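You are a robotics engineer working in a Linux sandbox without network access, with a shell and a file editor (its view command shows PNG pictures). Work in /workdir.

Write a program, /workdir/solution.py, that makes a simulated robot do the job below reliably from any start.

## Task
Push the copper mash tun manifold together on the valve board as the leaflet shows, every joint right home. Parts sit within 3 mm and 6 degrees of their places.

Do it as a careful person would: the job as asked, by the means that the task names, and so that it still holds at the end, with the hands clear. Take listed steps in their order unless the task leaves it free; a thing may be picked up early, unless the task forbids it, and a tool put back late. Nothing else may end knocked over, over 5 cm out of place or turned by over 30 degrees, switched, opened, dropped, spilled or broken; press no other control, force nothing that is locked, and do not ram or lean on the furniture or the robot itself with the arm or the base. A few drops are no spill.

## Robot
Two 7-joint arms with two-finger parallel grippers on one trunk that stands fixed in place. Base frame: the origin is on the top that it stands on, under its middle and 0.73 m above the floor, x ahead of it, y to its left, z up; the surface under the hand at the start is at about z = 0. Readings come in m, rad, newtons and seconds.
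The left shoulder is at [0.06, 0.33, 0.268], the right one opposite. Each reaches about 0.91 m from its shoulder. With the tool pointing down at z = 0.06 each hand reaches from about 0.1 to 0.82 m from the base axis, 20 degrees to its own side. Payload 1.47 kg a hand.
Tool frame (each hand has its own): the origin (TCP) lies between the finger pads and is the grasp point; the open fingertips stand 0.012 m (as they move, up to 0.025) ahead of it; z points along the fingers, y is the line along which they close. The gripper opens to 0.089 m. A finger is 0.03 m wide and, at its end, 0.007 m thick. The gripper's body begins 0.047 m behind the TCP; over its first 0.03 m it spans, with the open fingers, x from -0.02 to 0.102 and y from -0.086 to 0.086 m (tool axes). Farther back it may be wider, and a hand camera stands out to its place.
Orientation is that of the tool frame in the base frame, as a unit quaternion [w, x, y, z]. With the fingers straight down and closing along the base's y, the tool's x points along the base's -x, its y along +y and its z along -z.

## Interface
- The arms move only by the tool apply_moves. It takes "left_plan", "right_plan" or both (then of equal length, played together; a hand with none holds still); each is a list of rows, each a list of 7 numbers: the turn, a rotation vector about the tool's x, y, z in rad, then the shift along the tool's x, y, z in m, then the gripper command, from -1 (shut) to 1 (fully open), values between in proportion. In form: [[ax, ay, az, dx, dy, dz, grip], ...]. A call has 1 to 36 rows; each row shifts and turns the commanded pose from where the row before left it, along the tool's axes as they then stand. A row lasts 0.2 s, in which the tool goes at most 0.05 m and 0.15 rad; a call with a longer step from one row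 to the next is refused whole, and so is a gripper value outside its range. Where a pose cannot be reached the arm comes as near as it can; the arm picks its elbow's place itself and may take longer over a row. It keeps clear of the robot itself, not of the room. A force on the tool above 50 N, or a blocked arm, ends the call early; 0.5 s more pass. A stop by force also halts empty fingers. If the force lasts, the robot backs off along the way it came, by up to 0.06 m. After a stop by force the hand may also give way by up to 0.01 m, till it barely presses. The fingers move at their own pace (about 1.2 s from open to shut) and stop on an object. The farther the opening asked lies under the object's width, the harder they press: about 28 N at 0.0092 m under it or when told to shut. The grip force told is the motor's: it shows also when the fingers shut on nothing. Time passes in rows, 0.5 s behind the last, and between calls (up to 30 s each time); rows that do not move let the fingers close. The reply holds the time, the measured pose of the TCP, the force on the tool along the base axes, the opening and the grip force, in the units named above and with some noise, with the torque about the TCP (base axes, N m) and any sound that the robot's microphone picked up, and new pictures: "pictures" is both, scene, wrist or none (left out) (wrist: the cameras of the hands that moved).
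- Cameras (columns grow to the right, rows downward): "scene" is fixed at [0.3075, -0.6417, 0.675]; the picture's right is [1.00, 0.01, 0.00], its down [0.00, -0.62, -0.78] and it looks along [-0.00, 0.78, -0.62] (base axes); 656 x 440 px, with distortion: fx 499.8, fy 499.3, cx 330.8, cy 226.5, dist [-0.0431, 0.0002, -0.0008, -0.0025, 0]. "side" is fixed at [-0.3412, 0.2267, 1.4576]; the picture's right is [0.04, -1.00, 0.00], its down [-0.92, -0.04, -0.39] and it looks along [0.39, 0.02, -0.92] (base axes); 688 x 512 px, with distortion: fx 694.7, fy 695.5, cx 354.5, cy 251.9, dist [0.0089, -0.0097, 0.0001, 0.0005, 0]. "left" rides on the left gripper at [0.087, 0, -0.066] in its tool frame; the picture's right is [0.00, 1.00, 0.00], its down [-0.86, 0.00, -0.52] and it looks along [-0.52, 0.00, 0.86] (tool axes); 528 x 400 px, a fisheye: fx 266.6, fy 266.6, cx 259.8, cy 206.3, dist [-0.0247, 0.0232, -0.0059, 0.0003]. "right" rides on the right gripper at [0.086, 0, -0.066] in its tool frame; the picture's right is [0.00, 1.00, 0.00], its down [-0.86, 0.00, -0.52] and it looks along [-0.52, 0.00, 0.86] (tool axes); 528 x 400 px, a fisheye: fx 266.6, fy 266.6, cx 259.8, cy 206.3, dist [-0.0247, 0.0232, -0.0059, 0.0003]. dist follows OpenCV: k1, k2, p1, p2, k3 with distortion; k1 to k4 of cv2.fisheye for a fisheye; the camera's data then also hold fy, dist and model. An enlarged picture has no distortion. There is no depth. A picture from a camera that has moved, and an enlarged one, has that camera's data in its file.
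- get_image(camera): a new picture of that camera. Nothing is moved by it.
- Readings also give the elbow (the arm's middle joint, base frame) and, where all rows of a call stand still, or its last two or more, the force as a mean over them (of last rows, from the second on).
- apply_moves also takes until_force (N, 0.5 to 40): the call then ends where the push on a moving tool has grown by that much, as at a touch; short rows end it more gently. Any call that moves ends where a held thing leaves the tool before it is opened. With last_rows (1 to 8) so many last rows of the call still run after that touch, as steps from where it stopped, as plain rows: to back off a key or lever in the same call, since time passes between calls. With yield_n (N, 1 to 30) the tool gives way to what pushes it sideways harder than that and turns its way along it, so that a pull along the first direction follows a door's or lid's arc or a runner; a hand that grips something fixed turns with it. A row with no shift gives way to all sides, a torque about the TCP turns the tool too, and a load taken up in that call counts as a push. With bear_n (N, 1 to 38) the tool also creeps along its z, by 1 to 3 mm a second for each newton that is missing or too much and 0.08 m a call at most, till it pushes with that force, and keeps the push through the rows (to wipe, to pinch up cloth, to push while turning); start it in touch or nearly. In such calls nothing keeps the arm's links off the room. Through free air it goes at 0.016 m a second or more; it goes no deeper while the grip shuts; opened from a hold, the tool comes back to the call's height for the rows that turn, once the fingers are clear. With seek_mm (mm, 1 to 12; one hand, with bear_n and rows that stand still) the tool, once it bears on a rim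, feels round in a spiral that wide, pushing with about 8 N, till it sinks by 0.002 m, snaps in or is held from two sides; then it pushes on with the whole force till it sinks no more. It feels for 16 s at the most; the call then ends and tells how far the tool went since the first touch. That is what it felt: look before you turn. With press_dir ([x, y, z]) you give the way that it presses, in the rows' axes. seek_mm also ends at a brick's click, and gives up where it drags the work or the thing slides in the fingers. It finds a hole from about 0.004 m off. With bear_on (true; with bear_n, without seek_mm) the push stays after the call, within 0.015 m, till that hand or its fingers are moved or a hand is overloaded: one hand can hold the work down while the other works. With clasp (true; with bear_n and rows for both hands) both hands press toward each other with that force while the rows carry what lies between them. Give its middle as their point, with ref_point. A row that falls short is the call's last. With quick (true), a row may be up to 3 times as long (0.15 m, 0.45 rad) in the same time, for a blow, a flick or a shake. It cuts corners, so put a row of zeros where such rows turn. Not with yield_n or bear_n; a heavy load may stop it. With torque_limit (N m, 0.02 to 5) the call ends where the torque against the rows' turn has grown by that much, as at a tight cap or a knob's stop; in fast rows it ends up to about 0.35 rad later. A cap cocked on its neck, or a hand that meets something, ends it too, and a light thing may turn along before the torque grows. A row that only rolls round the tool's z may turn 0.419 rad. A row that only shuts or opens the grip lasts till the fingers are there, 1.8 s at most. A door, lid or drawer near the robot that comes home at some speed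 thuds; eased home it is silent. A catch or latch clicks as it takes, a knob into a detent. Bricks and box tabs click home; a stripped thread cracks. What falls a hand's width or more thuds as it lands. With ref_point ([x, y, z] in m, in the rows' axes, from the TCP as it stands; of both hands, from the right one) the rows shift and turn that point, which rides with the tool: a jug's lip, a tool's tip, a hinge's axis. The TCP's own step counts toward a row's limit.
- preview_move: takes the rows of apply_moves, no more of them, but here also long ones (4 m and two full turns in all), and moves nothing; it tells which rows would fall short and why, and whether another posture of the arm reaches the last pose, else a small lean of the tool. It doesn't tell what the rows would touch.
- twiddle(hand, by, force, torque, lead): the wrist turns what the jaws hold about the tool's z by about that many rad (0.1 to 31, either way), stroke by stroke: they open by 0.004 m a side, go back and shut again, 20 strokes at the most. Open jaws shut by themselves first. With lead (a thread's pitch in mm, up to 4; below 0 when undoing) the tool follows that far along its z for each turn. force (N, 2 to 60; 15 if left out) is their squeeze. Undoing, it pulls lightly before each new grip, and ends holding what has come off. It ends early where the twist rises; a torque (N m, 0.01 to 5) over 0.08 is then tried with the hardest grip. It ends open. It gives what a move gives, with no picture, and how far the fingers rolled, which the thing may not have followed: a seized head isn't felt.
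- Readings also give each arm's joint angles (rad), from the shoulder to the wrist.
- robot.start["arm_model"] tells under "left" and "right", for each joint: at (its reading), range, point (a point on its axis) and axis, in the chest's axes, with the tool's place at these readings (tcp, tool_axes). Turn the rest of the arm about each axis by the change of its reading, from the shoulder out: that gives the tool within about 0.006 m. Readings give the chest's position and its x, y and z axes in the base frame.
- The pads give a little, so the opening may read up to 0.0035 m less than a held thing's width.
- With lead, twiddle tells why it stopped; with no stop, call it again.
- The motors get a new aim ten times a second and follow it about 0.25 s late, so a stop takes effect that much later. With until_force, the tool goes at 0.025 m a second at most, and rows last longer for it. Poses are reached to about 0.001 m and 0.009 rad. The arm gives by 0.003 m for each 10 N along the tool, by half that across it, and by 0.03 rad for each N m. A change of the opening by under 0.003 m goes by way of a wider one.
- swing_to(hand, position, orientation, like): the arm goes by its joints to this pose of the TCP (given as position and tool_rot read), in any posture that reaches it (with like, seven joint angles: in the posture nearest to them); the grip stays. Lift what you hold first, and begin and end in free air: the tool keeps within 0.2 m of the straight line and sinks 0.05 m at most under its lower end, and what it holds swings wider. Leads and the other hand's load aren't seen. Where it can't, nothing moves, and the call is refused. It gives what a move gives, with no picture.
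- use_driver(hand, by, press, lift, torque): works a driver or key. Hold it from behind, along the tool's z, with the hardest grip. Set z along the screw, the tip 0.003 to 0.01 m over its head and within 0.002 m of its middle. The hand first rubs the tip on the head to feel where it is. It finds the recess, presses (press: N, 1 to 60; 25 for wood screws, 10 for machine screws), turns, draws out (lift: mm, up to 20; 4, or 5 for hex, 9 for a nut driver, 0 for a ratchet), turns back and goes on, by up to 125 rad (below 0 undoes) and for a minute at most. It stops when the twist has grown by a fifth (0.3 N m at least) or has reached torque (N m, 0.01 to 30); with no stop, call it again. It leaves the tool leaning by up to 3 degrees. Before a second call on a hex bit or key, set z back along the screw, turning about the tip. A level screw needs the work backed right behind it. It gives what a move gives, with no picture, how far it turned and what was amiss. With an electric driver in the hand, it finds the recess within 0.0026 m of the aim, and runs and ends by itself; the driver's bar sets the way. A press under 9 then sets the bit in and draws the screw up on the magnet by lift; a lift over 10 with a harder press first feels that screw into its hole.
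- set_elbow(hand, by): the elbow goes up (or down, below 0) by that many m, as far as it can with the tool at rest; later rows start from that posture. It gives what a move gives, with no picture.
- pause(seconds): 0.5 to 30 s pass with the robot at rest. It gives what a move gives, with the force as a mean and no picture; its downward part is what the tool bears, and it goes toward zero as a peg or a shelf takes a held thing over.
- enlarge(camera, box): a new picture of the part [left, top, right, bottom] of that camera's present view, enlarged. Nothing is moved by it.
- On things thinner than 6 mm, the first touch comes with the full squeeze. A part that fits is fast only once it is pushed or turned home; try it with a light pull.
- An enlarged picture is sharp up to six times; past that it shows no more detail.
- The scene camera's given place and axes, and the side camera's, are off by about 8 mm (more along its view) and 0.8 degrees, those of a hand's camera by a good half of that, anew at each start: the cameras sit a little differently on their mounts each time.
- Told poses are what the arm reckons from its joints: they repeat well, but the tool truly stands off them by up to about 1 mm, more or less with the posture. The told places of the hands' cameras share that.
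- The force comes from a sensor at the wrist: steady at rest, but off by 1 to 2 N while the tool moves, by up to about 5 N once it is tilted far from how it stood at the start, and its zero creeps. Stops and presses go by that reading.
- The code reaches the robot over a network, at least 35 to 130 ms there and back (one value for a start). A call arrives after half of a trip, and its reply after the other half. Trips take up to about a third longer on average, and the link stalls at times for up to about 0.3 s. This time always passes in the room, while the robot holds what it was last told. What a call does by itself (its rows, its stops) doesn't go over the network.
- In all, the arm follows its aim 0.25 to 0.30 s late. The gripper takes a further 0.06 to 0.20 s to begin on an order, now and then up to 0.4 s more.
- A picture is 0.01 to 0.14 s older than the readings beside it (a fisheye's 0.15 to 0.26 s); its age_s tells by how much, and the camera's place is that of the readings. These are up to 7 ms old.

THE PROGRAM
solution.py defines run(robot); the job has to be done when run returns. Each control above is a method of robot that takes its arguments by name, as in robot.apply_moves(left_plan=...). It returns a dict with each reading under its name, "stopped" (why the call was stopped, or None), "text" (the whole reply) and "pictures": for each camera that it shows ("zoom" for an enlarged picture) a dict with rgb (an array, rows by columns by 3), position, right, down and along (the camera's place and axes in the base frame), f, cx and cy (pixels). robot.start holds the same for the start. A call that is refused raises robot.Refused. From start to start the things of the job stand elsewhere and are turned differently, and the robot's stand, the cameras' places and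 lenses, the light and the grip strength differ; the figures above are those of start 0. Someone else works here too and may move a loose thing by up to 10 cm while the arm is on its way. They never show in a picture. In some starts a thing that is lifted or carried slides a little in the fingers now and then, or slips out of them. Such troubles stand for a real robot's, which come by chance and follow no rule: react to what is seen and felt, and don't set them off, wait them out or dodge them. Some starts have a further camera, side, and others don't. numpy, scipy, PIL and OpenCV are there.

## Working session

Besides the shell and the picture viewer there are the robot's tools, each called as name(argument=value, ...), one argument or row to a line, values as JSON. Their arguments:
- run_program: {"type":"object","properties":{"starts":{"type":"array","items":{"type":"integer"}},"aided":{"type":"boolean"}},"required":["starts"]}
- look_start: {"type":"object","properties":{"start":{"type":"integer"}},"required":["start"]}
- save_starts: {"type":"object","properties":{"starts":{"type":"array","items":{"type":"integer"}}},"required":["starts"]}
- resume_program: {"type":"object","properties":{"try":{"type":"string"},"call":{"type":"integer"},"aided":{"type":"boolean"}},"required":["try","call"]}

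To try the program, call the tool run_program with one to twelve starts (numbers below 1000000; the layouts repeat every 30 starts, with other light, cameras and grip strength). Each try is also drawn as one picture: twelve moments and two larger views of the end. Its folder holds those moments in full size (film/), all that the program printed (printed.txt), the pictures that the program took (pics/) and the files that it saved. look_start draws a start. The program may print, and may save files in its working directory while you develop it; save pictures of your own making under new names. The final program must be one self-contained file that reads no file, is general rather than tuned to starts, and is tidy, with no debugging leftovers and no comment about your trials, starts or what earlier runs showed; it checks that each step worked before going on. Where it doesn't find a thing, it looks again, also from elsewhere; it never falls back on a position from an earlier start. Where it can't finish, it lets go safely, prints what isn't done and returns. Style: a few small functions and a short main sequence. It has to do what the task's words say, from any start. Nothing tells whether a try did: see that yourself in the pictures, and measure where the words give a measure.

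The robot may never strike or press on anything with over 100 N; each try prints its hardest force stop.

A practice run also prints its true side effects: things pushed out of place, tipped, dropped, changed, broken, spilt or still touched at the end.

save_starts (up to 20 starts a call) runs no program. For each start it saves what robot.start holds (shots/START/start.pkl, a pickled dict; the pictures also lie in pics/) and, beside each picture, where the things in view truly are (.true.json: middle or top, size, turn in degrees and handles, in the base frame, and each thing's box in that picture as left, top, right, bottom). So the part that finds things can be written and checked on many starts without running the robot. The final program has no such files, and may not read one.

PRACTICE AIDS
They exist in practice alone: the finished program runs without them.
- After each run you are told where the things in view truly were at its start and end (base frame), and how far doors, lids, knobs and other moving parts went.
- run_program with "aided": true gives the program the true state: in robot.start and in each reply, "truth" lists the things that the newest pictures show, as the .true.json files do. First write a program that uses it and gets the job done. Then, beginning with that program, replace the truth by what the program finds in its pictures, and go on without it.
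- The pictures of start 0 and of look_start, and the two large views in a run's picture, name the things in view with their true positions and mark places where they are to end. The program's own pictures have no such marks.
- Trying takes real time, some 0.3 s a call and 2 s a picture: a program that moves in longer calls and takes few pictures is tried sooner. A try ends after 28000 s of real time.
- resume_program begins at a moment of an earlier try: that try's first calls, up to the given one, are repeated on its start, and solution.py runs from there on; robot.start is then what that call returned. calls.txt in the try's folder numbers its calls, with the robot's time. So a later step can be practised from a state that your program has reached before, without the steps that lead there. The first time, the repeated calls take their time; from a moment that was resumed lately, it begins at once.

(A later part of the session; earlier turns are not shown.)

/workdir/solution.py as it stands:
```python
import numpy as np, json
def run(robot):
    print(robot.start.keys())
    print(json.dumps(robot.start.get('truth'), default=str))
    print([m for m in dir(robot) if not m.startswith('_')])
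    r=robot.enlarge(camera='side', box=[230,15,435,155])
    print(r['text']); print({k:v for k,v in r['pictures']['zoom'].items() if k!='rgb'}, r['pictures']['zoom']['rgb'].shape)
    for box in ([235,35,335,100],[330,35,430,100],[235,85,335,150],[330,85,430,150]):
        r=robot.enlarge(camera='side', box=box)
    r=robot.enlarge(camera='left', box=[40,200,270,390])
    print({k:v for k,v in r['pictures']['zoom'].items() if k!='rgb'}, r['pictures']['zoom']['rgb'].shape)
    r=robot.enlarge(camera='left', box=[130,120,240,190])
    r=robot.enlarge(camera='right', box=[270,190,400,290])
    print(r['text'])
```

View /tmp/m_scene_6.png

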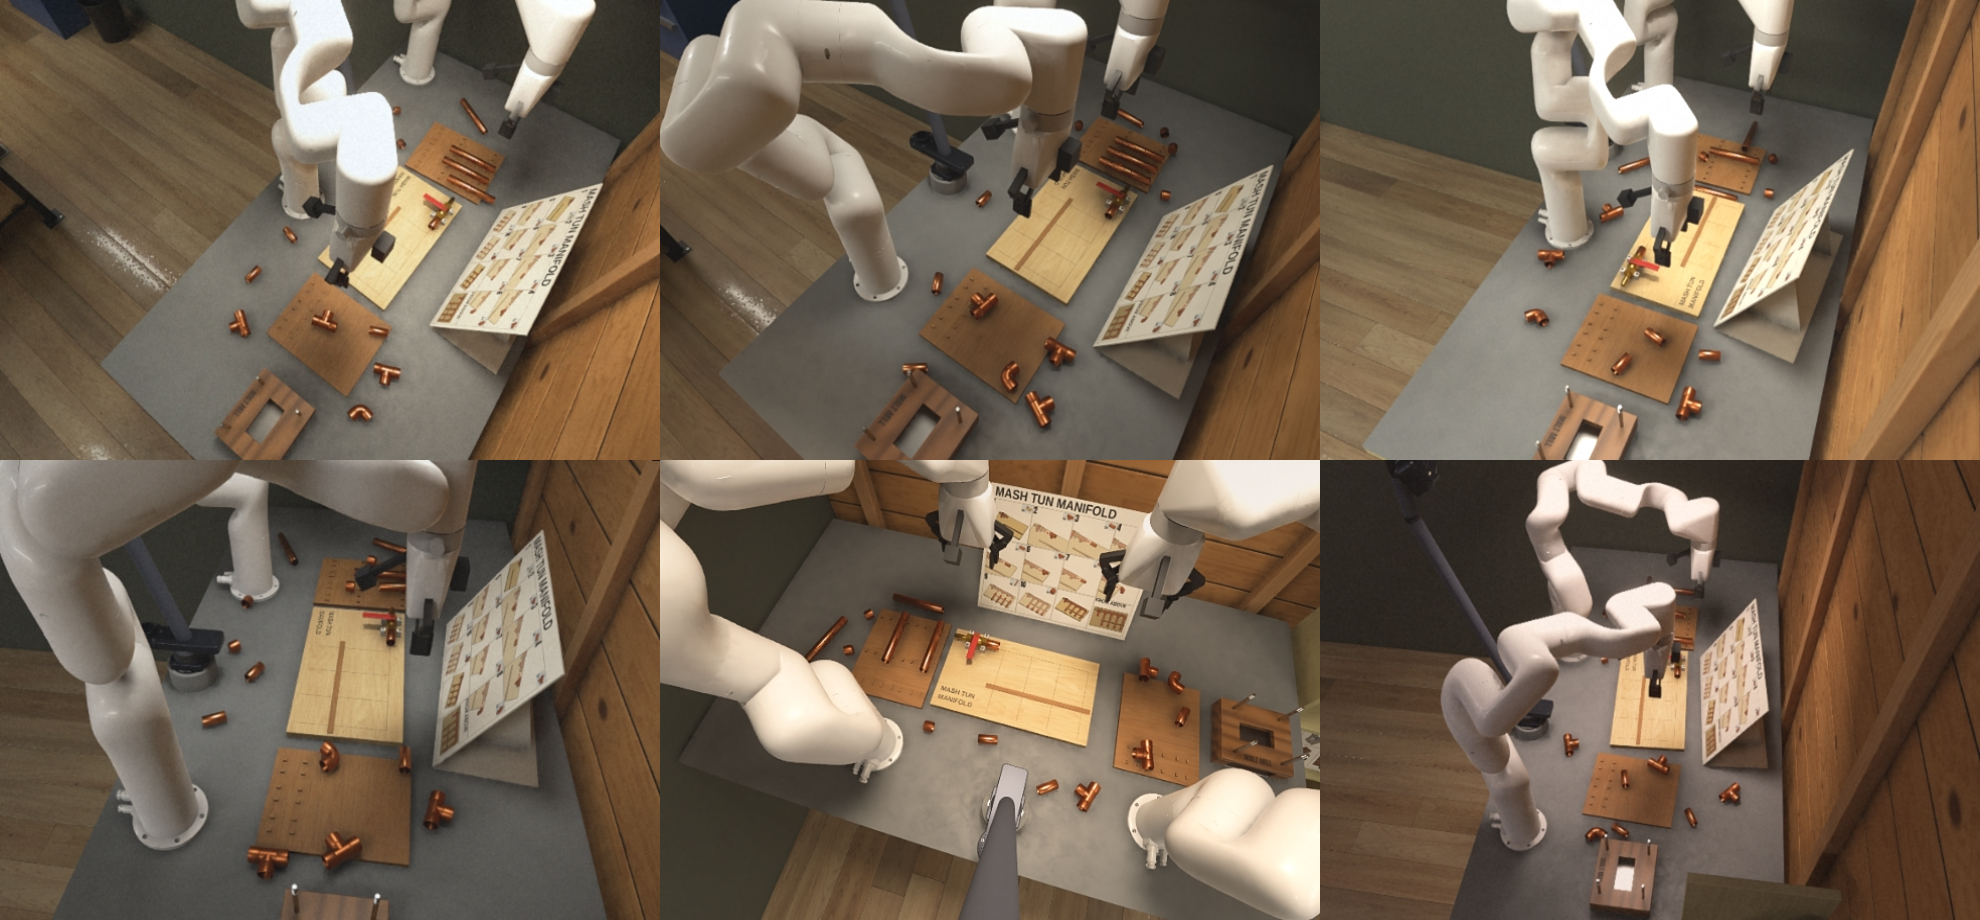

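View /tmp/m_side_12.png

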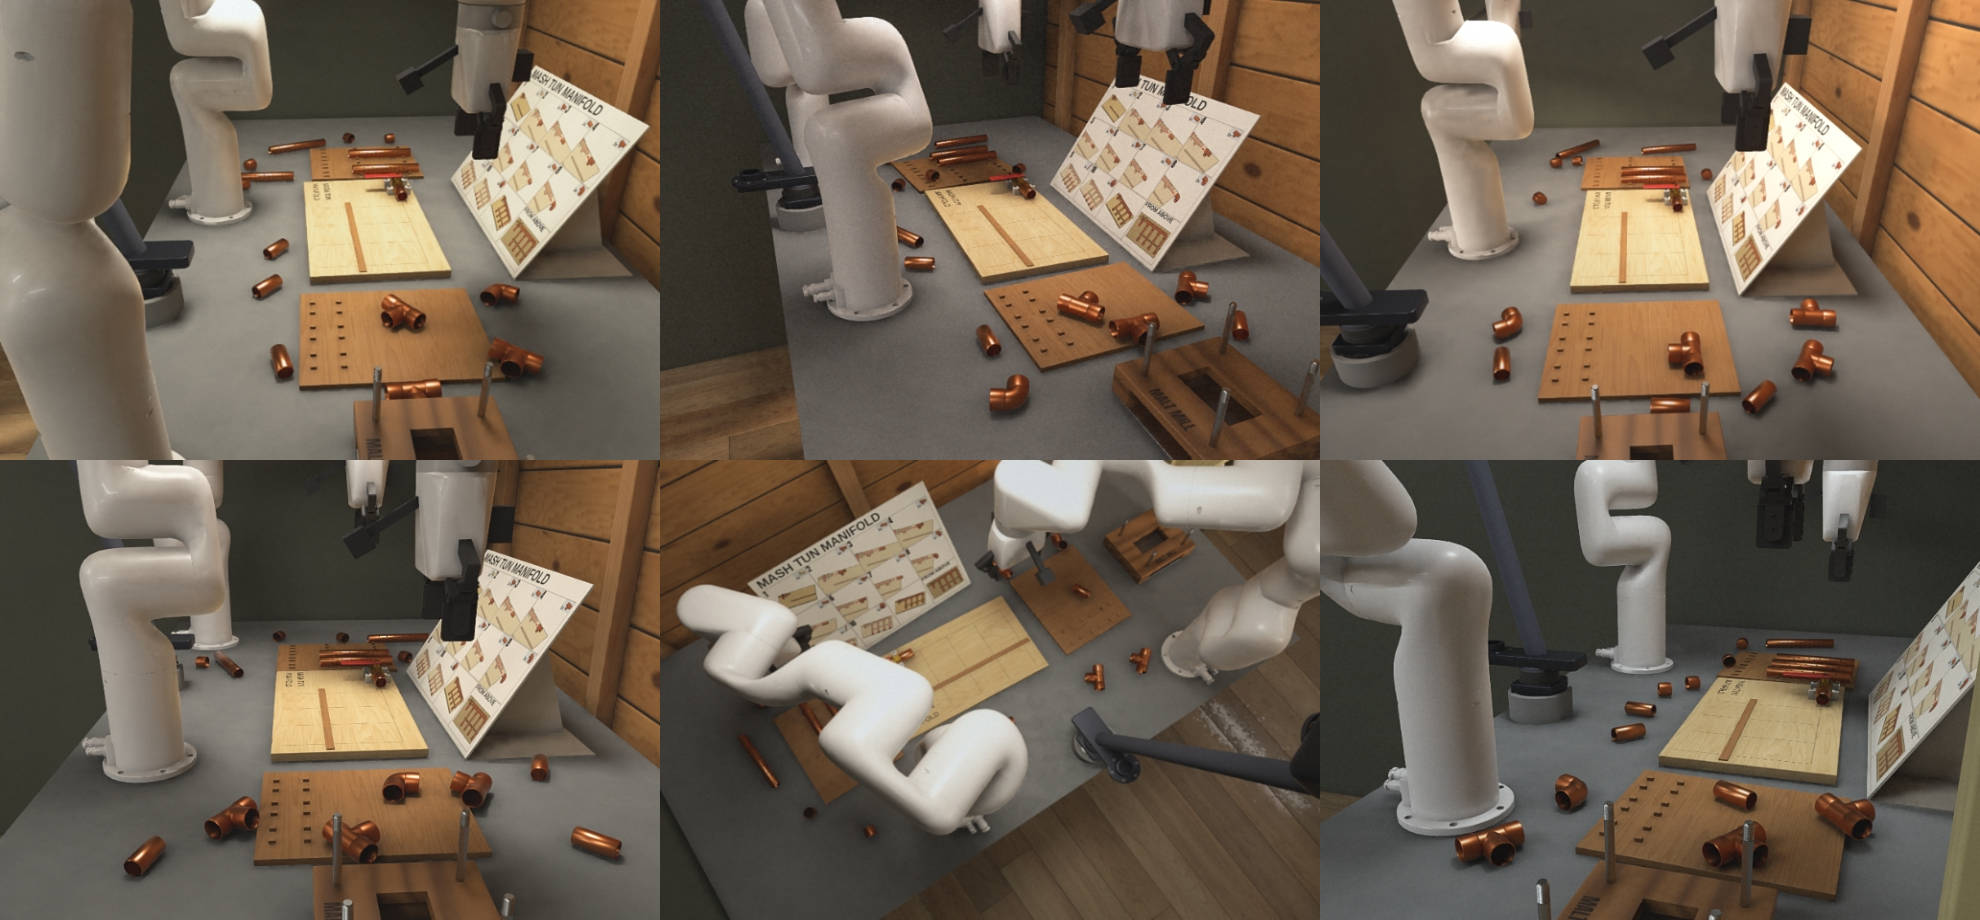

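```bash
cd /workdir; mkdir -p dev; cat > dev/lib0.py <<'EOF'
import numpy as np, json, time, os
from scipy.spatial.transform import Rotation as Rot
def quatR(q): return Rot.from_quat([q[1],q[2],q[3],q[0]]).as_matrix()
def down(yaw):
    "tool x along the heading yaw (deg)"
    a=np.radians(yaw); x=np.array([np.cos(a),np.sin(a),0]); z=np.array([0,0,-1.]); return np.column_stack([x,np.cross(z,x),z])
class Arm:
    def __init__(s,robot,name,st=None):
        s.r=robot; s.n=name; s.grip=1.0; s.upd(st or robot.start)
    def upd(s,r):
        s.last=r
        if s.n+'_position' in r:
            s.p=np.array(r[s.n+'_position']); s.R=quatR(r[s.n+'_tool_rot']); s.F=np.array(r[s.n+'_ft_force']); s.M=np.array(r[s.n+'_moment']); s.gap=r[s.n+'_finger_gap']; s.q=np.array(r[s.n+'_joint angles'])
        return r
    def rows(s,p,R,step=0.04,astep=0.14,p0=None,R0=None):
        p0=s.p if p0 is None else p0; R0=s.R if R0 is None else R0
        rv=Rot.from_matrix(R0.T@R).as_rotvec(); d=np.array(p)-p0
        n=int(max(1,np.ceil(np.linalg.norm(d)/step),np.ceil(np.linalg.norm(rv)/astep)))
        out=[]
        for i in range(n):
            Ri=R0@Rot.from_rotvec(rv*i/n).as_matrix()
            out.append([*(rv/n),*(Ri.T@d/n),s.grip])
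        return [[float(v) for v in r] for r in out]
    def play(s,rows,**k):
        for i in range(0,len(rows),36):
            r=s.upd(s.r.apply_moves(**{s.n+'_plan':rows[i:i+36]},**k))
        return r
    def go(s,p,R=None,step=0.04,**k):
        R=s.R if R is None else R
        r=s.play(s.rows(p,R,step),**k)
        print(s.n,'go',np.round(p,4),'err mm',np.round((s.p-p)*1e3,1),'deg',np.round(np.degrees(Rot.from_matrix(R.T@s.R).as_rotvec()),2),'F',s.F,'stop',r['stopped'],'t',r['time'])
        return r
    def setgrip(s,w):
        s.grip=float(np.clip(w/0.089*2-1,-1,1)); r=s.play([[0,0,0,0,0,0,s.grip]]); print('grip',w,s.gap,r[s.n+'_finger_force']); return r
    def zoomat(s,P,half=60):
        C=s.p+s.R@np.array([0.087,0,-0.066]); Rc=s.R@np.array([[0,1,0],[-0.856,0,-0.517],[-0.517,0,0.856]]).T
        v=Rc.T@(np.array(P)-C); rr=np.hypot(v[0],v[1]); th=np.arctan2(rr,v[2]); u=259.8+266.6*th*v[0]/rr; w=206.3+266.6*th*v[1]/rr
        return s.r.enlarge(camera=s.n,box=[int(max(0,u-half)),int(max(0,w-half)),int(min(528,u+half)),int(min(400,w+half))])
def things(r,name=None):
    t=r.get('truth') or []
    if isinstance(t,dict): t=t.get('things',t)
    return [x for x in t if name is None or x['name']==name]
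EOF
cat > dev/e1.py <<'EOF'
def run(robot):
    print(os.getcwd(), os.listdir('.'), os.path.exists('/workdir/dev'))
    L=Arm(robot,'left'); R=Arm(robot,'right')
    t0=time.time()
    r=L.go([0.42,0.6,0.12],down(180)); print(r['text']); print(list(r.keys())); print('real',time.time()-t0)
    L.go([0.44,0.58,0.08],down(180))
    t0=time.time(); r=robot.get_image(camera='left'); print(r['text'],list(r.keys())); print('real',time.time()-t0)
    t0=time.time(); L.zoomat([0.388,0.58,0.02],150); print('real',time.time()-t0)
    L.zoomat([0.44,0.605,0.02],50)
    L.go([0.44,0.58,0.12],down(180))
    L.go([0.43,0.33,0.12],down(90)); 
    L.go([0.43,0.30,0.06],down(90)); 
    robot.get_image(camera='left')
    L.zoomat([0.43,0.36,0.03],100)
    L.go([0.43,0.33,0.14],down(90)); 
    L.go([0.38,0.33,0.25],down(180));
    robot.get_image(camera='left')
    L.go([0.25,0.66,0.2],down(180));
    L.go([0.25,0.69,0.06],down(180));
    L.zoomat([0.204,0.661,0.014],60)
    L.zoomat([0.25,0.733,0.014],60)
    R.go([0.39,0.012,0.15],down(180))
    R.go([0.39,0.012,0.07],down(180))
    R.zoomat([0.347,0.012,0.02],100)
    R.go([0.39,0.012,0.15],down(180))
    R.go([0.40,-0.17,0.15],down(180))
    R.zoomat([0.346,-0.208,0.02],50)
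    R.zoomat([0.374,-0.128,0.02],50)
    R.setgrip(0.0)
    robot.get_image(camera='right')
    R.zoomat(R.p,60)
    R.setgrip(0.03)
    R.zoomat(R.p,100)
EOF
cat dev/lib0.py dev/e1.py > solution.py
```

```text
(no output)
```

run_program(
  starts=[0],
  aided=true,
)

```text
start 0: the program ran to its end; ended at 26 s after 29 calls; force stops 0; side effects: none; picture: runs/003_start0/film.png
truly, at the start (base frame, m): valve board middle [0.346, 0.245, 0.028], turned -90.0 degrees; drilled pipe middle [0.402, 0.748, 0.011], turned 76.0 degrees; stop end middle [0.515, 0.548, 0.014], turned -62.0 degrees; drilled pipe middle [0.388, 0.605, 0.02], turned -90.0 degrees; stop end middle [0.133, 0.502, 0.014], turned -32.0 degrees; drilled pipe middle [0.388, 0.553, 0.02], turned -90.0 degrees; stop end middle [0.25, 0.733, 0.014], turned 50.0 degrees; drilled pipe middle [0.173, 0.55, 0.011], turned 167.0 degrees; stop end middle [0.204, 0.661, 0.014], turned 33.0 degrees; copper tee middle [0.347, 0.012, 0.023], turned -173.0 degrees; short pipe middle [0.374, -0.128, 0.02], turned 80.0 degrees; copper tee middle [0.144, -0.183, 0.014], turned 18.0 degrees; short pipe middle [0.124, 0.176, 0.011], turned 151.0 degrees; copper tee middle [0.143, 0.03, 0.014], turned -76.0 degrees; short pipe middle [0.51, -0.086, 0.011], turned -7.0 degrees; copper elbow middle [0.346, -0.208, 0.017], turned -125.0 degrees
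truly, at the end (base frame, m): valve board middle [0.346, 0.245, 0.028], turned -90.0 degrees; drilled pipe middle [0.402, 0.748, 0.011], turned 76.0 degrees; stop end middle [0.515, 0.548, 0.014], turned -62.0 degrees; drilled pipe middle [0.388, 0.605, 0.02], turned -90.0 degrees; stop end middle [0.133, 0.502, 0.014], turned -32.0 degrees; drilled pipe middle [0.388, 0.553, 0.02], turned -90.0 degrees; stop end middle [0.25, 0.733, 0.014], turned 50.0 degrees; drilled pipe middle [0.173, 0.55, 0.011], turned 167.0 degrees; stop end middle [0.204, 0.661, 0.014], turned 33.0 degrees; copper tee middle [0.347, 0.012, 0.023], turned -173.0 degrees; short pipe middle [0.374, -0.128, 0.02], turned 80.0 degrees; copper tee middle [0.144, -0.183, 0.014], turned 18.0 degrees; short pipe middle [0.124, 0.176, 0.011], turned 151.0 degrees; copper tee middle [0.143, 0.03, 0.014], turned -76.0 degrees; short pipe middle [0.51, -0.086, 0.011], turned -7.0 degrees; copper elbow middle [0.346, -0.208, 0.017], turned -125.0 degrees
ft_finger_gap: 0.0888
left_finger_force: 0.1
left_joint angles: [-0.892, 0.093, 0.251, 2.269, -0.033, 0.785, 2.522]
left_elbow: [0.1191, 0.382, 0.555]
right_position: [0.4582, 0.066, 0.2545]
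right_tool_rot: [0.0, 0.0, 1.0, 0.0]
right_ft_force: [0.1, -0.1, -0.2]
right_moment: [0.02, 0.01, 0.0]
right_finger_gap: 0.0888
right_finger_force: 0.1
right_joint angles: [0.719, 0.297, 0.073, 1.588, -0.023, 1.257, -2.344]
right_elbow: [0.159, -0.238, 0.5333]
left joints allow a turn about the tool's z of: [5.585, -0.524]
chest position: [-0.0001, 0.0001, 0.2681]
chest axes: [[1.0, 0.0, 0.0], [0.0, 1.0, 0.0], [0.0, 0.0, 1.0]]
['stopped', 'text', 'time', 'left_position', 'left_tool_rot', 'left_ft_force', 'left_moment', 'left_finger_gap', 'left_finger_force', 'left_joint angles', 'left_elbow', 'right_position', 'right_tool_rot', 'right_ft_force', 'right_moment', 'right_finger_gap', 'right_finger_force', 'right_joint angles', 'right_elbow', "left joints allow a turn about the tool's z of", 'chest position', 'chest axes', 'truth', 'pictures']
real 0.9363548755645752
left go [0.44 0.58 0.08] err mm [-0.1 -0.4 -0.5] deg [0.   0.11 0.11] F [ 0.1 -0.6  0.4] stop None t 3.0
taken ['stopped', 'text', 'taken', 'truth', 'pictures']
real 0.9347367286682129
real 0.7408335208892822
left go [0.44 0.58 0.12] err mm [0.4 0.6 0.8] deg [-0.23 -0.23 -0.46] F [ 0.1 -0.1  0.1] stop None t 4.2
left go [0.43 0.33 0.12] err mm [-1.2  0.   0.1] deg [-0.16  0.    0.32] F [ 0.  -0.4  0.2] stop None t 7.3
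left go [0.43 0.3  0.06] err mm [-0.7 -0.8 -0.4] deg [ 0.24  0.08 -0.16] F [ 0.2 -0.5  0.3] stop None t 8.2
left go [0.43 0.33 0.14] err mm [-0.1  0.9  1. ] deg [-0.24 -0.41  0.16] F [ 0.3 -0.1  0.1] stop None t 9.6
left go [0.38 0.33 0.25] err mm [ 0.6 -0.4 -0.2] deg [-0.23 -0.11 -0.23] F [ 0.1 -0.6  0.1] stop None t 12.6
left go [0.25 0.66 0.2 ] err mm [ 0.6  0.8 -0.3] deg [ 0.11 -0.11 -0.11] F [ 0.1 -0.4  0.3] stop None t 15.0
left go [0.25 0.69 0.06] err mm [-0.7 -0.9  0.2] deg [0.11 0.34 0.34] F [ 0.3 -0.2  0.9] stop None t 16.4
right go [0.39  0.012 0.15 ] err mm [0.3 0.1 0.9] deg [-0.11 -0.11 -0.  ] F [0.  0.3 0. ] stop None t 17.9
right go [0.39  0.012 0.07 ] err mm [-0.5  0.5 -0.4] deg [ 0.  0. -0.] F [0.2 0.4 0.4] stop None t 19.1
right go [0.39  0.012 0.15 ] err mm [ 0.4 -0.3  0.4] deg [-0.11 -0.11 -0.  ] F [ 0.2 -0.1  0.2] stop None t 20.3
right go [ 0.4  -0.17  0.15] err mm [ 0.  -0.5 -0.1] deg [0.23 0.46 0.11] F [-0.1  0.4  0.2] stop None t 22.1
grip 0.0 0.0 22.9
grip 0.03 0.03 0.2
```

```bash
cd /workdir; d=$(ls -d runs/* | tail -1); cat $d/printed.txt; ls $d $d/pics | tr '\n' ' '
```

```text
/workdir/runs/003_start0 ['.link', 'solution.py', 'printed.txt', 'pics'] True
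left go [0.42 0.6  0.12] err mm [ 0.3 -0.2 -0.3] deg [0.11 0.11 0.11] F [-0.1 -0.1  0.2] stop None t 2.0
time: 2.0
left_position: [0.4203, 0.5998, 0.1197]
left_tool_rot: [-0.001, 0.001, 1.0, -0.001]
left_ft_force: [-0.1, -0.1, 0.2]
left_moment: [0.01, -0.02, -0.01]
left_finger_gap: 0.0888
left_finger_force: 0.1
left_joint angles: [-0.892, 0.093, 0.251, 2.269, -0.033, 0.785, 2.522]
left_elbow: [0.1191, 0.382, 0.555]
right_position: [0.4582, 0.066, 0.2545]
right_tool_rot: [0.0, 0.0, 1.0, 0.0]
right_ft_force: [0.1, -0.1, -0.2]
right_moment: [0.02, 0.01, 0.0]
right_finger_gap: 0.0888
right_finger_force: 0.1
right_joint angles: [0.719, 0.297, 0.073, 1.588, -0.023, 1.257, -2.344]
right_elbow: [0.159, -0.238, 0.5333]
left joints allow a turn about the tool's z of: [5.585, -0.524]
chest position: [-0.0001, 0.0001, 0.2681]
chest axes: [[1.0, 0.0, 0.0], [0.0, 1.0, 0.0], [0.0, 0.0, 1.0]]
['stopped', 'text', 'time', 'left_position', 'left_tool_rot', 'left_ft_force', 'left_moment', 'left_finger_gap', 'left_finger_force', 'left_joint angles', 'left_elbow', 'right_position', 'right_tool_rot', 'right_ft_force', 'right_moment', 'right_finger_gap', 'right_finger_force', 'right_joint angles', 'right_elbow', "left joints allow a turn about the tool's z of", 'chest position', 'chest axes', 'truth', 'pictures']
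real 0.9363548755645752
left go [0.44 0.58 0.08] err mm [-0.1 -0.4 -0.5] deg [0.   0.11 0.11] F [ 0.1 -0.6  0.4] stop None t 3.0
taken ['stopped', 'text', 'taken', 'truth', 'pictures']
real 0.9347367286682129
real 0.7408335208892822
left go [0.44 0.58 0.12] err mm [0.4 0.6 0.8] deg [-0.23 -0.23 -0.46] F [ 0.1 -0.1  0.1] stop None t 4.2
left go [0.43 0.33 0.12] err mm [-1.2  0.   0.1] deg [-0.16  0.    0.32] F [ 0.  -0.4  0.2] stop None t 7.3
left go [0.43 0.3  0.06] err mm [-0.7 -0.8 -0.4] deg [ 0.24  0.08 -0.16] F [ 0.2 -0.5  0.3] stop None t 8.2
left go [0.43 0.33 0.14] err mm [-0.1  0.9  1. ] deg [-0.24 -0.41  0.16] F [ 0.3 -0.1  0.1] stop None t 9.6
left go [0.38 0.33 0.25] err mm [ 0.6 -0.4 -0.2] deg [-0.23 -0.11 -0.23] F [ 0.1 -0.6  0.1] stop None t 12.6
left go [0.25 0.66 0.2 ] err mm [ 0.6  0.8 -0.3] deg [ 0.11 -0.11 -0.11] F [ 0.1 -0.4  0.3] stop None t 15.0
left go [0.25 0.69 0.06] err mm [-0.7 -0.9  0.2] deg [0.11 0.34 0.34] F [ 0.3 -0.2  0.9] stop None t 16.4
right go [0.39  0.012 0.15 ] err mm [0.3 0.1 0.9] deg [-0.11 -0.11 -0.  ] F [0.  0.3 0. ] stop None t 17.9
right go [0.39  0.012 0.07 ] err mm [-0.5  0.5 -0.4] deg [ 0.  0. -0.] F [0.2 0.4 0.4] stop None t 19.1
right go [0.39  0.012 0.15 ] err mm [ 0.4 -0.3  0.4] deg [-0.11 -0.11 -0.  ] F [ 0.2 -0.1  0.2] stop None t 20.3
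right go [ 0.4  -0.17  0.15] err mm [ 0.  -0.5 -0.1] deg [0.23 0.46 0.11] F [-0.1  0.4  0.2] stop None t 22.1
grip 0.0 0.0 22.9
grip 0.03 0.03 0.2
runs/003_start0: calls.txt film film.png pics printed.txt solution.py  runs/003_start0/pics: 000_left.json 000_left.png 000_right.json 000_right.png 000_scene.json 000_scene.png 000_side.json 000_side.png 003_left.json 003_left.png 004_zoom.json 004_zoom.png 005_zoom.json 005_zoom.png 010_left.json 010_left.png 011_zoom.json 011_zoom.png 015_left.json 015_left.png 018_zoom.json 018_zoom.png 019_zoom.json 019_zoom.png 023_zoom.json 023_zoom.png 026_zoom.json 026_zoom.png 027_zoom.json 027_zoom.png 030_right.json 030_right.png 031_zoom.json 031_zoom.png 033_zoom.json 033_zoom.png 
```

```bash
cd /workdir; cat > dev/mont.py <<'EOF'
import sys,cv2,numpy as np,glob
# usage: mont.py out cols size files...
out=sys.argv[1]; cols=int(sys.argv[2]); S=int(sys.argv[3]); fs=sys.argv[4:]
ims=[]
for f in fs:
    i=cv2.imread(f); k=S/max(i.shape[:2]); i=cv2.resize(i,None,fx=k,fy=k,interpolation=cv2.INTER_AREA if k<1 else cv2.INTER_CUBIC)
    ims.append((f,i))
H=max(i.shape[0] for f,i in ims); W=max(i.shape[1] for f,i in ims)
rows=(len(ims)+cols-1)//cols
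M=np.zeros((rows*H,cols*W,3),np.uint8)
for n,(f,i) in enumerate(ims):
    y,x=n//cols*H,n%cols*W; M[y:y+i.shape[0],x:x+i.shape[1]]=i
    cv2.putText(M,f.split('/')[-1][:-4],(x+3,y+14),0,0.45,(0,255,255),1)
cv2.imwrite(out,M)
EOF
d=runs/003_start0/pics; python3 dev/mont.py /tmp/a.png 4 480 $d/{003_left,004_zoom,005_zoom,010_left,011_zoom,015_left,018_zoom,019_zoom,023_zoom,026_zoom,027_zoom,033_zoom}.png; cat $d/005_zoom.json $d/003_left.json
```

```text
{"position": [0.354, 0.5796, 0.147], "right": [-0.0004, 1.0, -0.0005], "down": [0.8566, 0.0006, 0.516], "along": [0.516, -0.0002, -0.8566], "f": 1318.8, "cx": 34.2, "cy": 173.6, "age_s": 0.199}{"position": [0.3541, 0.5795, 0.147], "right": [-0.0004, 1.0, -0.0005], "down": [0.8569, 0.0006, 0.5155], "along": [0.5155, -0.0002, -0.8569], "f": 266.6, "cx": 259.8, "cy": 206.3, "fy": 266.6, "dist": [-0.0247, 0.0232, -0.0059, 0.0003], "model": "fisheye", "age_s": 0.179}
```

View /tmp/a.png

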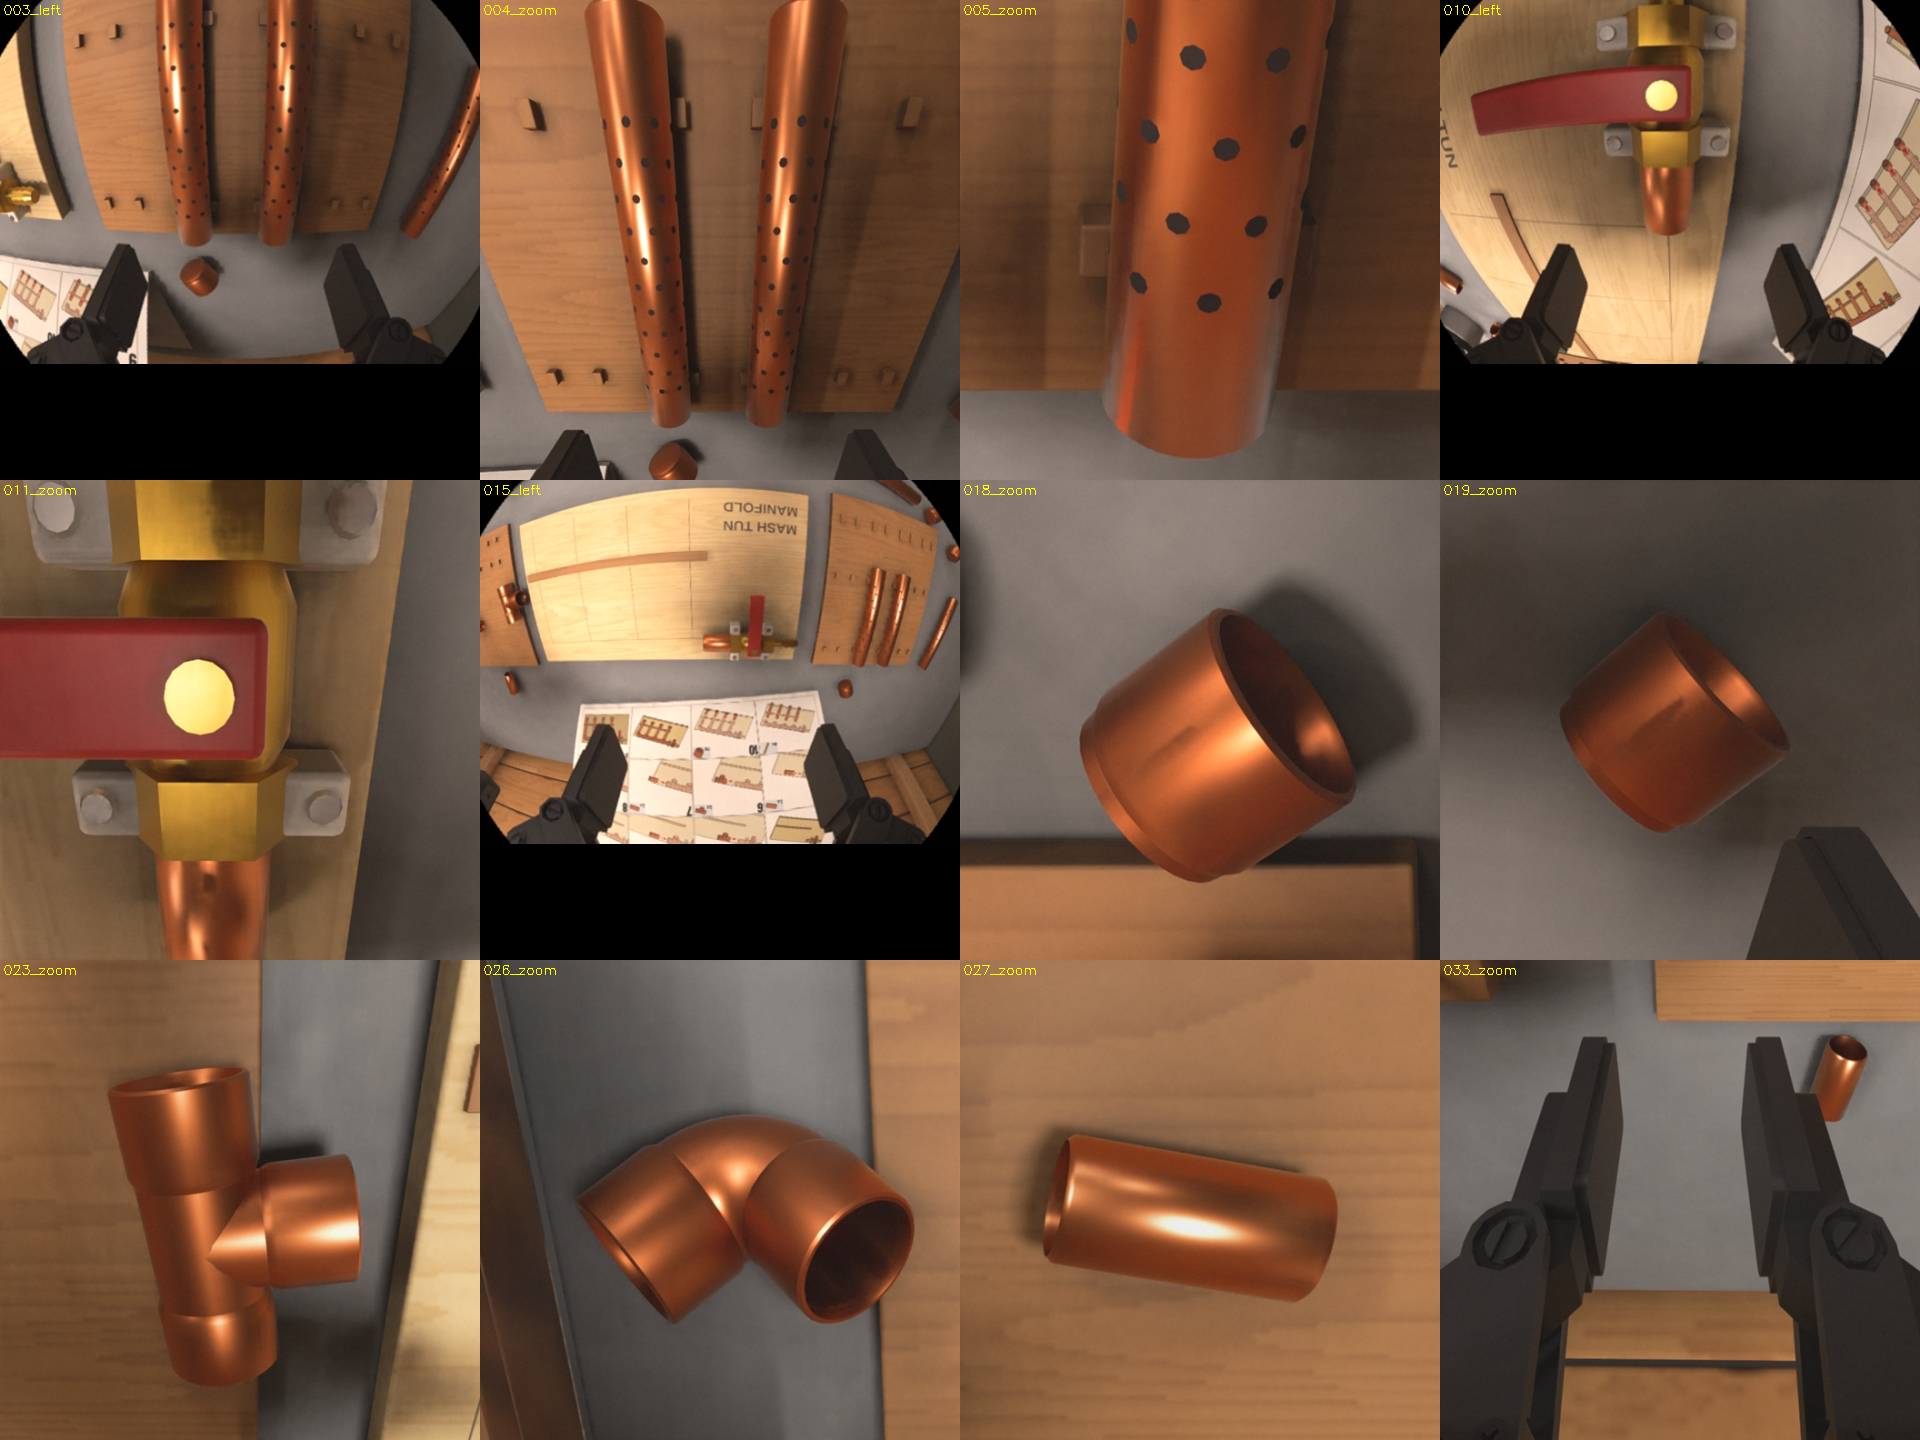

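```bash
cd /workdir; cat > dev/e2.py <<'EOF'
import pickle
def snap(A,tag,store,boxes=()):
    A.upd(A.r.pause(seconds=0.5))
    r=A.r.get_image(camera=A.n); store.append(dict(tag=tag,hand=A.n,p=A.p.copy(),R=A.R.copy(),q=A.q.copy(),gap=A.gap,pic=r['pictures'][A.n]))
    for b in boxes:
        r=A.r.enlarge(camera=A.n,box=b); store.append(dict(tag=tag+'z',hand=A.n,p=A.p.copy(),R=A.R.copy(),q=A.q.copy(),gap=A.gap,pic=r['pictures']['zoom']))
def run(robot):
    L=Arm(robot,'left'); R=Arm(robot,'right'); S=[]
    R.go([0.35,-0.3,0.3],down(180))
    top=[[130,0,390,260]]
    for p,y in (([0.42,0.33,0.2],180),([0.42,0.2,0.2],180),([0.40,0.15,0.2],135),([0.36,0.2,0.2],90),([0.36,0.3,0.16],90),([0.31,0.28,0.2],45),([0.27,0.33,0.2],0),([0.27,0.2,0.2],0),([0.32,0.35,0.2],-45),([0.35,0.4,0.2],-90)):
        L.go(p,down(y)); snap(L,'board',S,top)
    L.go([0.35,0.33,0.2],down(0)); L.go([0.35,0.33,0.2],down(90)); 
    # small corrections
    for k in range(4):
        tgt=np.array([0.35,0.33,0.2])+[0.02*k,0.01*k,-0.01*k]
        L.go(tgt,down(90))
        for i in range(3): L.go(tgt,down(90))
        L.upd(robot.pause(seconds=1)); print('after pause',np.round((L.p-tgt)*1e3,1))
    for i in range(5):
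        p0=L.p.copy(); L.play([[0,0,0,0.0003,0,0,1]]); print('step .3',np.round((L.p-p0)*1e3,1))
    for i in range(5):
        p0=L.p.copy(); L.play([[0,0,0,-0.0003,0,0,1]]); print('step -.3',np.round((L.p-p0)*1e3,1))
    for i in range(3):
        p0=L.p.copy(); L.play([[0,0,0,0,0,0,1]]); print('step 0',np.round((L.p-p0)*1e3,1))
    L.go([0.3,0.3,0.2],down(90))
    for w in (0.089,0.06,0.045,0.03,0.02,0.0):
        L.setgrip(w); snap(L,'fing',S,[[130,200,390,400]] if w<0.07 else [[60,240,220,400],[300,240,460,400]])
    pickle.dump(S,open('S.pkl','wb'))
    pv=robot.preview_move(left_plan=L.rows([0.9,0.3,0.1],down(90),step=0.2)); print(pv)
EOF
cat dev/lib0.py dev/e2.py > solution.py
```

```text
(no output)
```

run_program(
  starts=[0],
)

```text
start 0: the program ran to its end; ended at 83 s after 103 calls; force stops 0; side effects: none; picture: runs/004_start0/film.png
truly, at the start (base frame, m): valve board middle [0.346, 0.245, 0.028], turned -90.0 degrees; drilled pipe middle [0.402, 0.748, 0.011], turned 76.0 degrees; stop end middle [0.515, 0.548, 0.014], turned -62.0 degrees; drilled pipe middle [0.388, 0.605, 0.02], turned -90.0 degrees; stop end middle [0.133, 0.502, 0.014], turned -32.0 degrees; drilled pipe middle [0.388, 0.553, 0.02], turned -90.0 degrees; stop end middle [0.25, 0.733, 0.014], turned 50.0 degrees; drilled pipe middle [0.173, 0.55, 0.011], turned 167.0 degrees; stop end middle [0.204, 0.661, 0.014], turned 33.0 degrees; copper tee middle [0.347, 0.012, 0.023], turned -173.0 degrees; short pipe middle [0.374, -0.128, 0.02], turned 80.0 degrees; copper tee middle [0.144, -0.183, 0.014], turned 18.0 degrees; short pipe middle [0.124, 0.176, 0.011], turned 151.0 degrees; copper tee middle [0.143, 0.03, 0.014], turned -76.0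 degrees; short pipe middle [0.51, -0.086, 0.011], turned -7.0 degrees; copper elbow middle [0.346, -0.208, 0.017], turned -125.0 degrees
truly, at the end (base frame, m): valve board middle [0.346, 0.245, 0.028], turned -90.0 degrees; drilled pipe middle [0.402, 0.748, 0.011], turned 76.0 degrees; stop end middle [0.515, 0.548, 0.014], turned -62.0 degrees; drilled pipe middle [0.388, 0.605, 0.02], turned -90.0 degrees; stop end middle [0.133, 0.502, 0.014], turned -32.0 degrees; drilled pipe middle [0.388, 0.553, 0.02], turned -90.0 degrees; stop end middle [0.25, 0.733, 0.014], turned 50.0 degrees; drilled pipe middle [0.173, 0.55, 0.011], turned 167.0 degrees; stop end middle [0.204, 0.661, 0.014], turned 33.0 degrees; copper tee middle [0.347, 0.012, 0.023], turned -173.0 degrees; short pipe middle [0.374, -0.128, 0.02], turned 80.0 degrees; copper tee middle [0.144, -0.183, 0.014], turned 18.0 degrees; short pipe middle [0.124, 0.176, 0.011], turned 151.0 degrees; copper tee middle [0.143, 0.03, 0.014], turned -76.0 degrees; short pipe middle [0.51, -0.086, 0.011], turned -7.0 degrees; copper elbow middle [0.346, -0.208, 0.017], turned -125.0 degrees
08 -0.08  0.16] F [0.4 0.  0.2] stop None t 39.4
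left go [0.35 0.33 0.2 ] err mm [0.1 0.  0.3] deg [-0.08 -0.08  0.16] F [ 0.2 -0.3  0.2] stop None t 40.2
left go [0.35 0.33 0.2 ] err mm [0.1 0.  0.2] deg [-0.08 -0.08 -0.32] F [ 0.6 -0.2 -0.1] stop None t 41.0
after pause [0.1 0.  0.2]
left go [0.37 0.34 0.19] err mm [-0.2  0.2 -0.6] deg [0.08 0.24 0.32] F [ 0.5 -0.5  0.3] stop None t 43.4
left go [0.37 0.34 0.19] err mm [-0.4 -0.7  0.3] deg [-0.   -0.16 -0.32] F [-0.2 -0.3  0. ] stop None t 44.1
left go [0.37 0.34 0.19] err mm [0.9 0.6 0.2] deg [0.   0.16 0.16] F [ 0.7 -0.2 -0.1] stop None t 45.1
left go [0.37 0.34 0.19] err mm [-0.2 -0.4 -0.9] deg [ 0.    0.16 -0.  ] F [ 0.  -0.3  0.2] stop None t 45.9
after pause [-0.2 -0.3 -0.8]
left go [0.39 0.35 0.18] err mm [0.3 0.5 0.3] deg [ 0.08  0.08 -0.  ] F [ 0.8 -0.3 -0.3] stop None t 48.3
left go [0.39 0.35 0.18] err mm [-1.  -0.6 -0.1] deg [ 0.16 -0.49 -0.  ] F [ 0.2 -0.1  0.1] stop None t 49.0
left go [0.39 0.35 0.18] err mm [ 0.6  0.3 -0.1] deg [ 0.08  0.08 -0.  ] F [-0.2 -0.2  0.2] stop None t 49.8
left go [0.39 0.35 0.18] err mm [-0.6  0.4 -0.1] deg [-0.49  0.   -0.  ] F [ 0.  -0.3  0. ] stop None t 50.6
after pause [-0.6  0.4 -0.1]
left go [0.41 0.36 0.17] err mm [ 0.  -0.5 -0.4] deg [ 0.16 -0.   -0.  ] F [ 0.2 -0.2  0.1] stop None t 53.1
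left go [0.41 0.36 0.17] err mm [0.  0.4 0.7] deg [ 0.  0. -0.] F [ 0.  -0.1 -0.1] stop None t 53.9
left go [0.41 0.36 0.17] err mm [ 0.1 -0.8 -0.5] deg [ 0.16 -0.   -0.  ] F [ 0.4 -0.1 -0.4] stop None t 54.7
left go [0.41 0.36 0.17] err mm [0.  0.4 0.7] deg [ 0.  0. -0.] F [ 0.4 -0.1 -0.2] stop None t 55.5
after pause [0.  0.3 0.6]
step .3 [0. 0. 0.]
step .3 [ 0.1  0.8 -0.3]
step .3 [ 0.  -0.1  0. ]
step .3 [0. 0. 0.]
step .3 [0.  1.3 0.1]
step -.3 [-0.1 -1.3 -0.1]
step -.3 [0.  0.2 0. ]
step -.3 [ 0.  -0.1  0. ]
step -.3 [0.  0.1 0. ]
step -.3 [-0.1 -0.9  0.1]
step 0 [0. 0. 0.]
step 0 [0. 0. 0.]
step 0 [0. 0. 0.]
left go [0.3 0.3 0.2] err mm [-0.3  0.1 -1.5] deg [-0.57  0.08 -0.16] F [ 0.3 -0.5 -0.1] stop None t 68.7
grip 0.089 0.0888 0.0
grip 0.06 0.06 0.0
grip 0.045 0.0448 0.1
grip 0.03 0.03 0.0
grip 0.02 0.02 0.0
grip 0.0 0.0 23.0
{'stopped': None, 'text': 'left hand would fall short: row 4 (row 4: the arm is stretched; short by 0.125 m and 0.0 rad; no clear posture reaches the last pose from here)', 'left hand would fall short': 'row 4 (row 4: the arm is stretched; short by 0.125 m and 0.0 rad; no clear posture reaches the last pose from here)', 'pictures': {}}
```

```bash
cd /workdir; d=$(ls -d runs/* | tail -1); head -38 $d/printed.txt; ls $d
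```

```text
right go [ 0.35 -0.3   0.3 ] err mm [ 0.8  1.3 -1.3] deg [ 0.  0. -0.] F [0.2 0.1 0.2] stop None t 3.4
left go [0.42 0.33 0.2 ] err mm [ 0.3 -0.8  0.3] deg [-0.11  0.23 -0.  ] F [ 0.3 -0.5  0.1] stop None t 5.2
left go [0.42 0.2  0.2 ] err mm [-0.5 -0.6  0.7] deg [-0.11  0.   -0.  ] F [ 0.3  0.  -0.1] stop None t 7.9
left go [0.4  0.15 0.2 ] err mm [0.2 0.  0.1] deg [-0.21  0.09  0.28] F [-0.3 -0.2  0.1] stop None t 10.9
left go [0.36 0.2  0.2 ] err mm [-0.4 -0.1 -0.7] deg [-0.08 -0.24 -0.  ] F [-0.2 -0.6  0.4] stop None t 13.9
left go [0.36 0.3  0.16] err mm [-0.3  1.1  0.2] deg [ 0.16 -0.    0.16] F [ 0.  -0.4 -0.4] stop None t 16.3
left go [0.31 0.28 0.2 ] err mm [ 0.3 -0.1 -0.1] deg [-0.26  0.02 -0.18] F [0.2 0.  0.4] stop None t 19.2
left go [0.27 0.33 0.2 ] err mm [ 0.4  0.1 -0.5] deg [-0.34  0.11  0.23] F [ 0.2 -0.5  0.5] stop None t 22.2
left go [0.27 0.2  0.2 ] err mm [-0.9 -0.6 -0.3] deg [ 0.23  0.11 -0.11] F [ 0.7 -0.6  0.1] stop None t 24.8
left go [0.32 0.35 0.2 ] err mm [ 1.5  0.8 -0.3] deg [-0.41 -0.08  0.28] F [-0.1 -0.5 -0.3] stop None t 27.7
left go [0.35 0.4  0.2 ] err mm [-0.2 -0.2 -0.1] deg [-0.24 -0.41  0.16] F [ 0.1 -0.6  0.2] stop None t 30.7
left go [0.35 0.33 0.2 ] err mm [-0.3  0.2  0.4] deg [ 0.   -0.23  0.23] F [ 0.2 -0.2 -0.1] stop None t 34.9
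left go [0.35 0.33 0.2 ] err mm [-0.3  0.2  0.3] deg [-0.08 -0.08  0.08] F [ 0.1 -0.2 -0.1] stop None t 37.8
left go [0.35 0.33 0.2 ] err mm [-0.2  0.1  0.2] deg [-0.08 -0.08 -0.16] F [ 0.1 -0.2 -0.2] stop None t 38.6
left go [0.35 0.33 0.2 ] err mm [ 0.3 -0.1  0.4] deg [-0.08 -0.08  0.16] F [0.4 0.  0.2] stop None t 39.4
left go [0.35 0.33 0.2 ] err mm [0.1 0.  0.3] deg [-0.08 -0.08  0.16] F [ 0.2 -0.3  0.2] stop None t 40.2
left go [0.35 0.33 0.2 ] err mm [0.1 0.  0.2] deg [-0.08 -0.08 -0.32] F [ 0.6 -0.2 -0.1] stop None t 41.0
after pause [0.1 0.  0.2]
left go [0.37 0.34 0.19] err mm [-0.2  0.2 -0.6] deg [0.08 0.24 0.32] F [ 0.5 -0.5  0.3] stop None t 43.4
left go [0.37 0.34 0.19] err mm [-0.4 -0.7  0.3] deg [-0.   -0.16 -0.32] F [-0.2 -0.3  0. ] stop None t 44.1
left go [0.37 0.34 0.19] err mm [0.9 0.6 0.2] deg [0.   0.16 0.16] F [ 0.7 -0.2 -0.1] stop None t 45.1
left go [0.37 0.34 0.19] err mm [-0.2 -0.4 -0.9] deg [ 0.    0.16 -0.  ] F [ 0.  -0.3  0.2] stop None t 45.9
after pause [-0.2 -0.3 -0.8]
left go [0.39 0.35 0.18] err mm [0.3 0.5 0.3] deg [ 0.08  0.08 -0.  ] F [ 0.8 -0.3 -0.3] stop None t 48.3
left go [0.39 0.35 0.18] err mm [-1.  -0.6 -0.1] deg [ 0.16 -0.49 -0.  ] F [ 0.2 -0.1  0.1] stop None t 49.0
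left go [0.39 0.35 0.18] err mm [ 0.6  0.3 -0.1] deg [ 0.08  0.08 -0.  ] F [-0.2 -0.2  0.2] stop None t 49.8
left go [0.39 0.35 0.18] err mm [-0.6  0.4 -0.1] deg [-0.49  0.   -0.  ] F [ 0.  -0.3  0. ] stop None t 50.6
after pause [-0.6  0.4 -0.1]
left go [0.41 0.36 0.17] err mm [ 0.  -0.5 -0.4] deg [ 0.16 -0.   -0.  ] F [ 0.2 -0.2  0.1] stop None t 53.1
left go [0.41 0.36 0.17] err mm [0.  0.4 0.7] deg [ 0.  0. -0.] F [ 0.  -0.1 -0.1] stop None t 53.9
left go [0.41 0.36 0.17] err mm [ 0.1 -0.8 -0.5] deg [ 0.16 -0.   -0.  ] F [ 0.4 -0.1 -0.4] stop None t 54.7
left go [0.41 0.36 0.17] err mm [0.  0.4 0.7] deg [ 0.  0. -0.] F [ 0.4 -0.1 -0.2] stop None t 55.5
after pause [0.  0.3 0.6]
step .3 [0. 0. 0.]
step .3 [ 0.1  0.8 -0.3]
step .3 [ 0.  -0.1  0. ]
step .3 [0. 0. 0.]
step .3 [0.  1.3 0.1]
S.pkl
calls.txt
film
film.png
pics
printed.txt
solution.py
```

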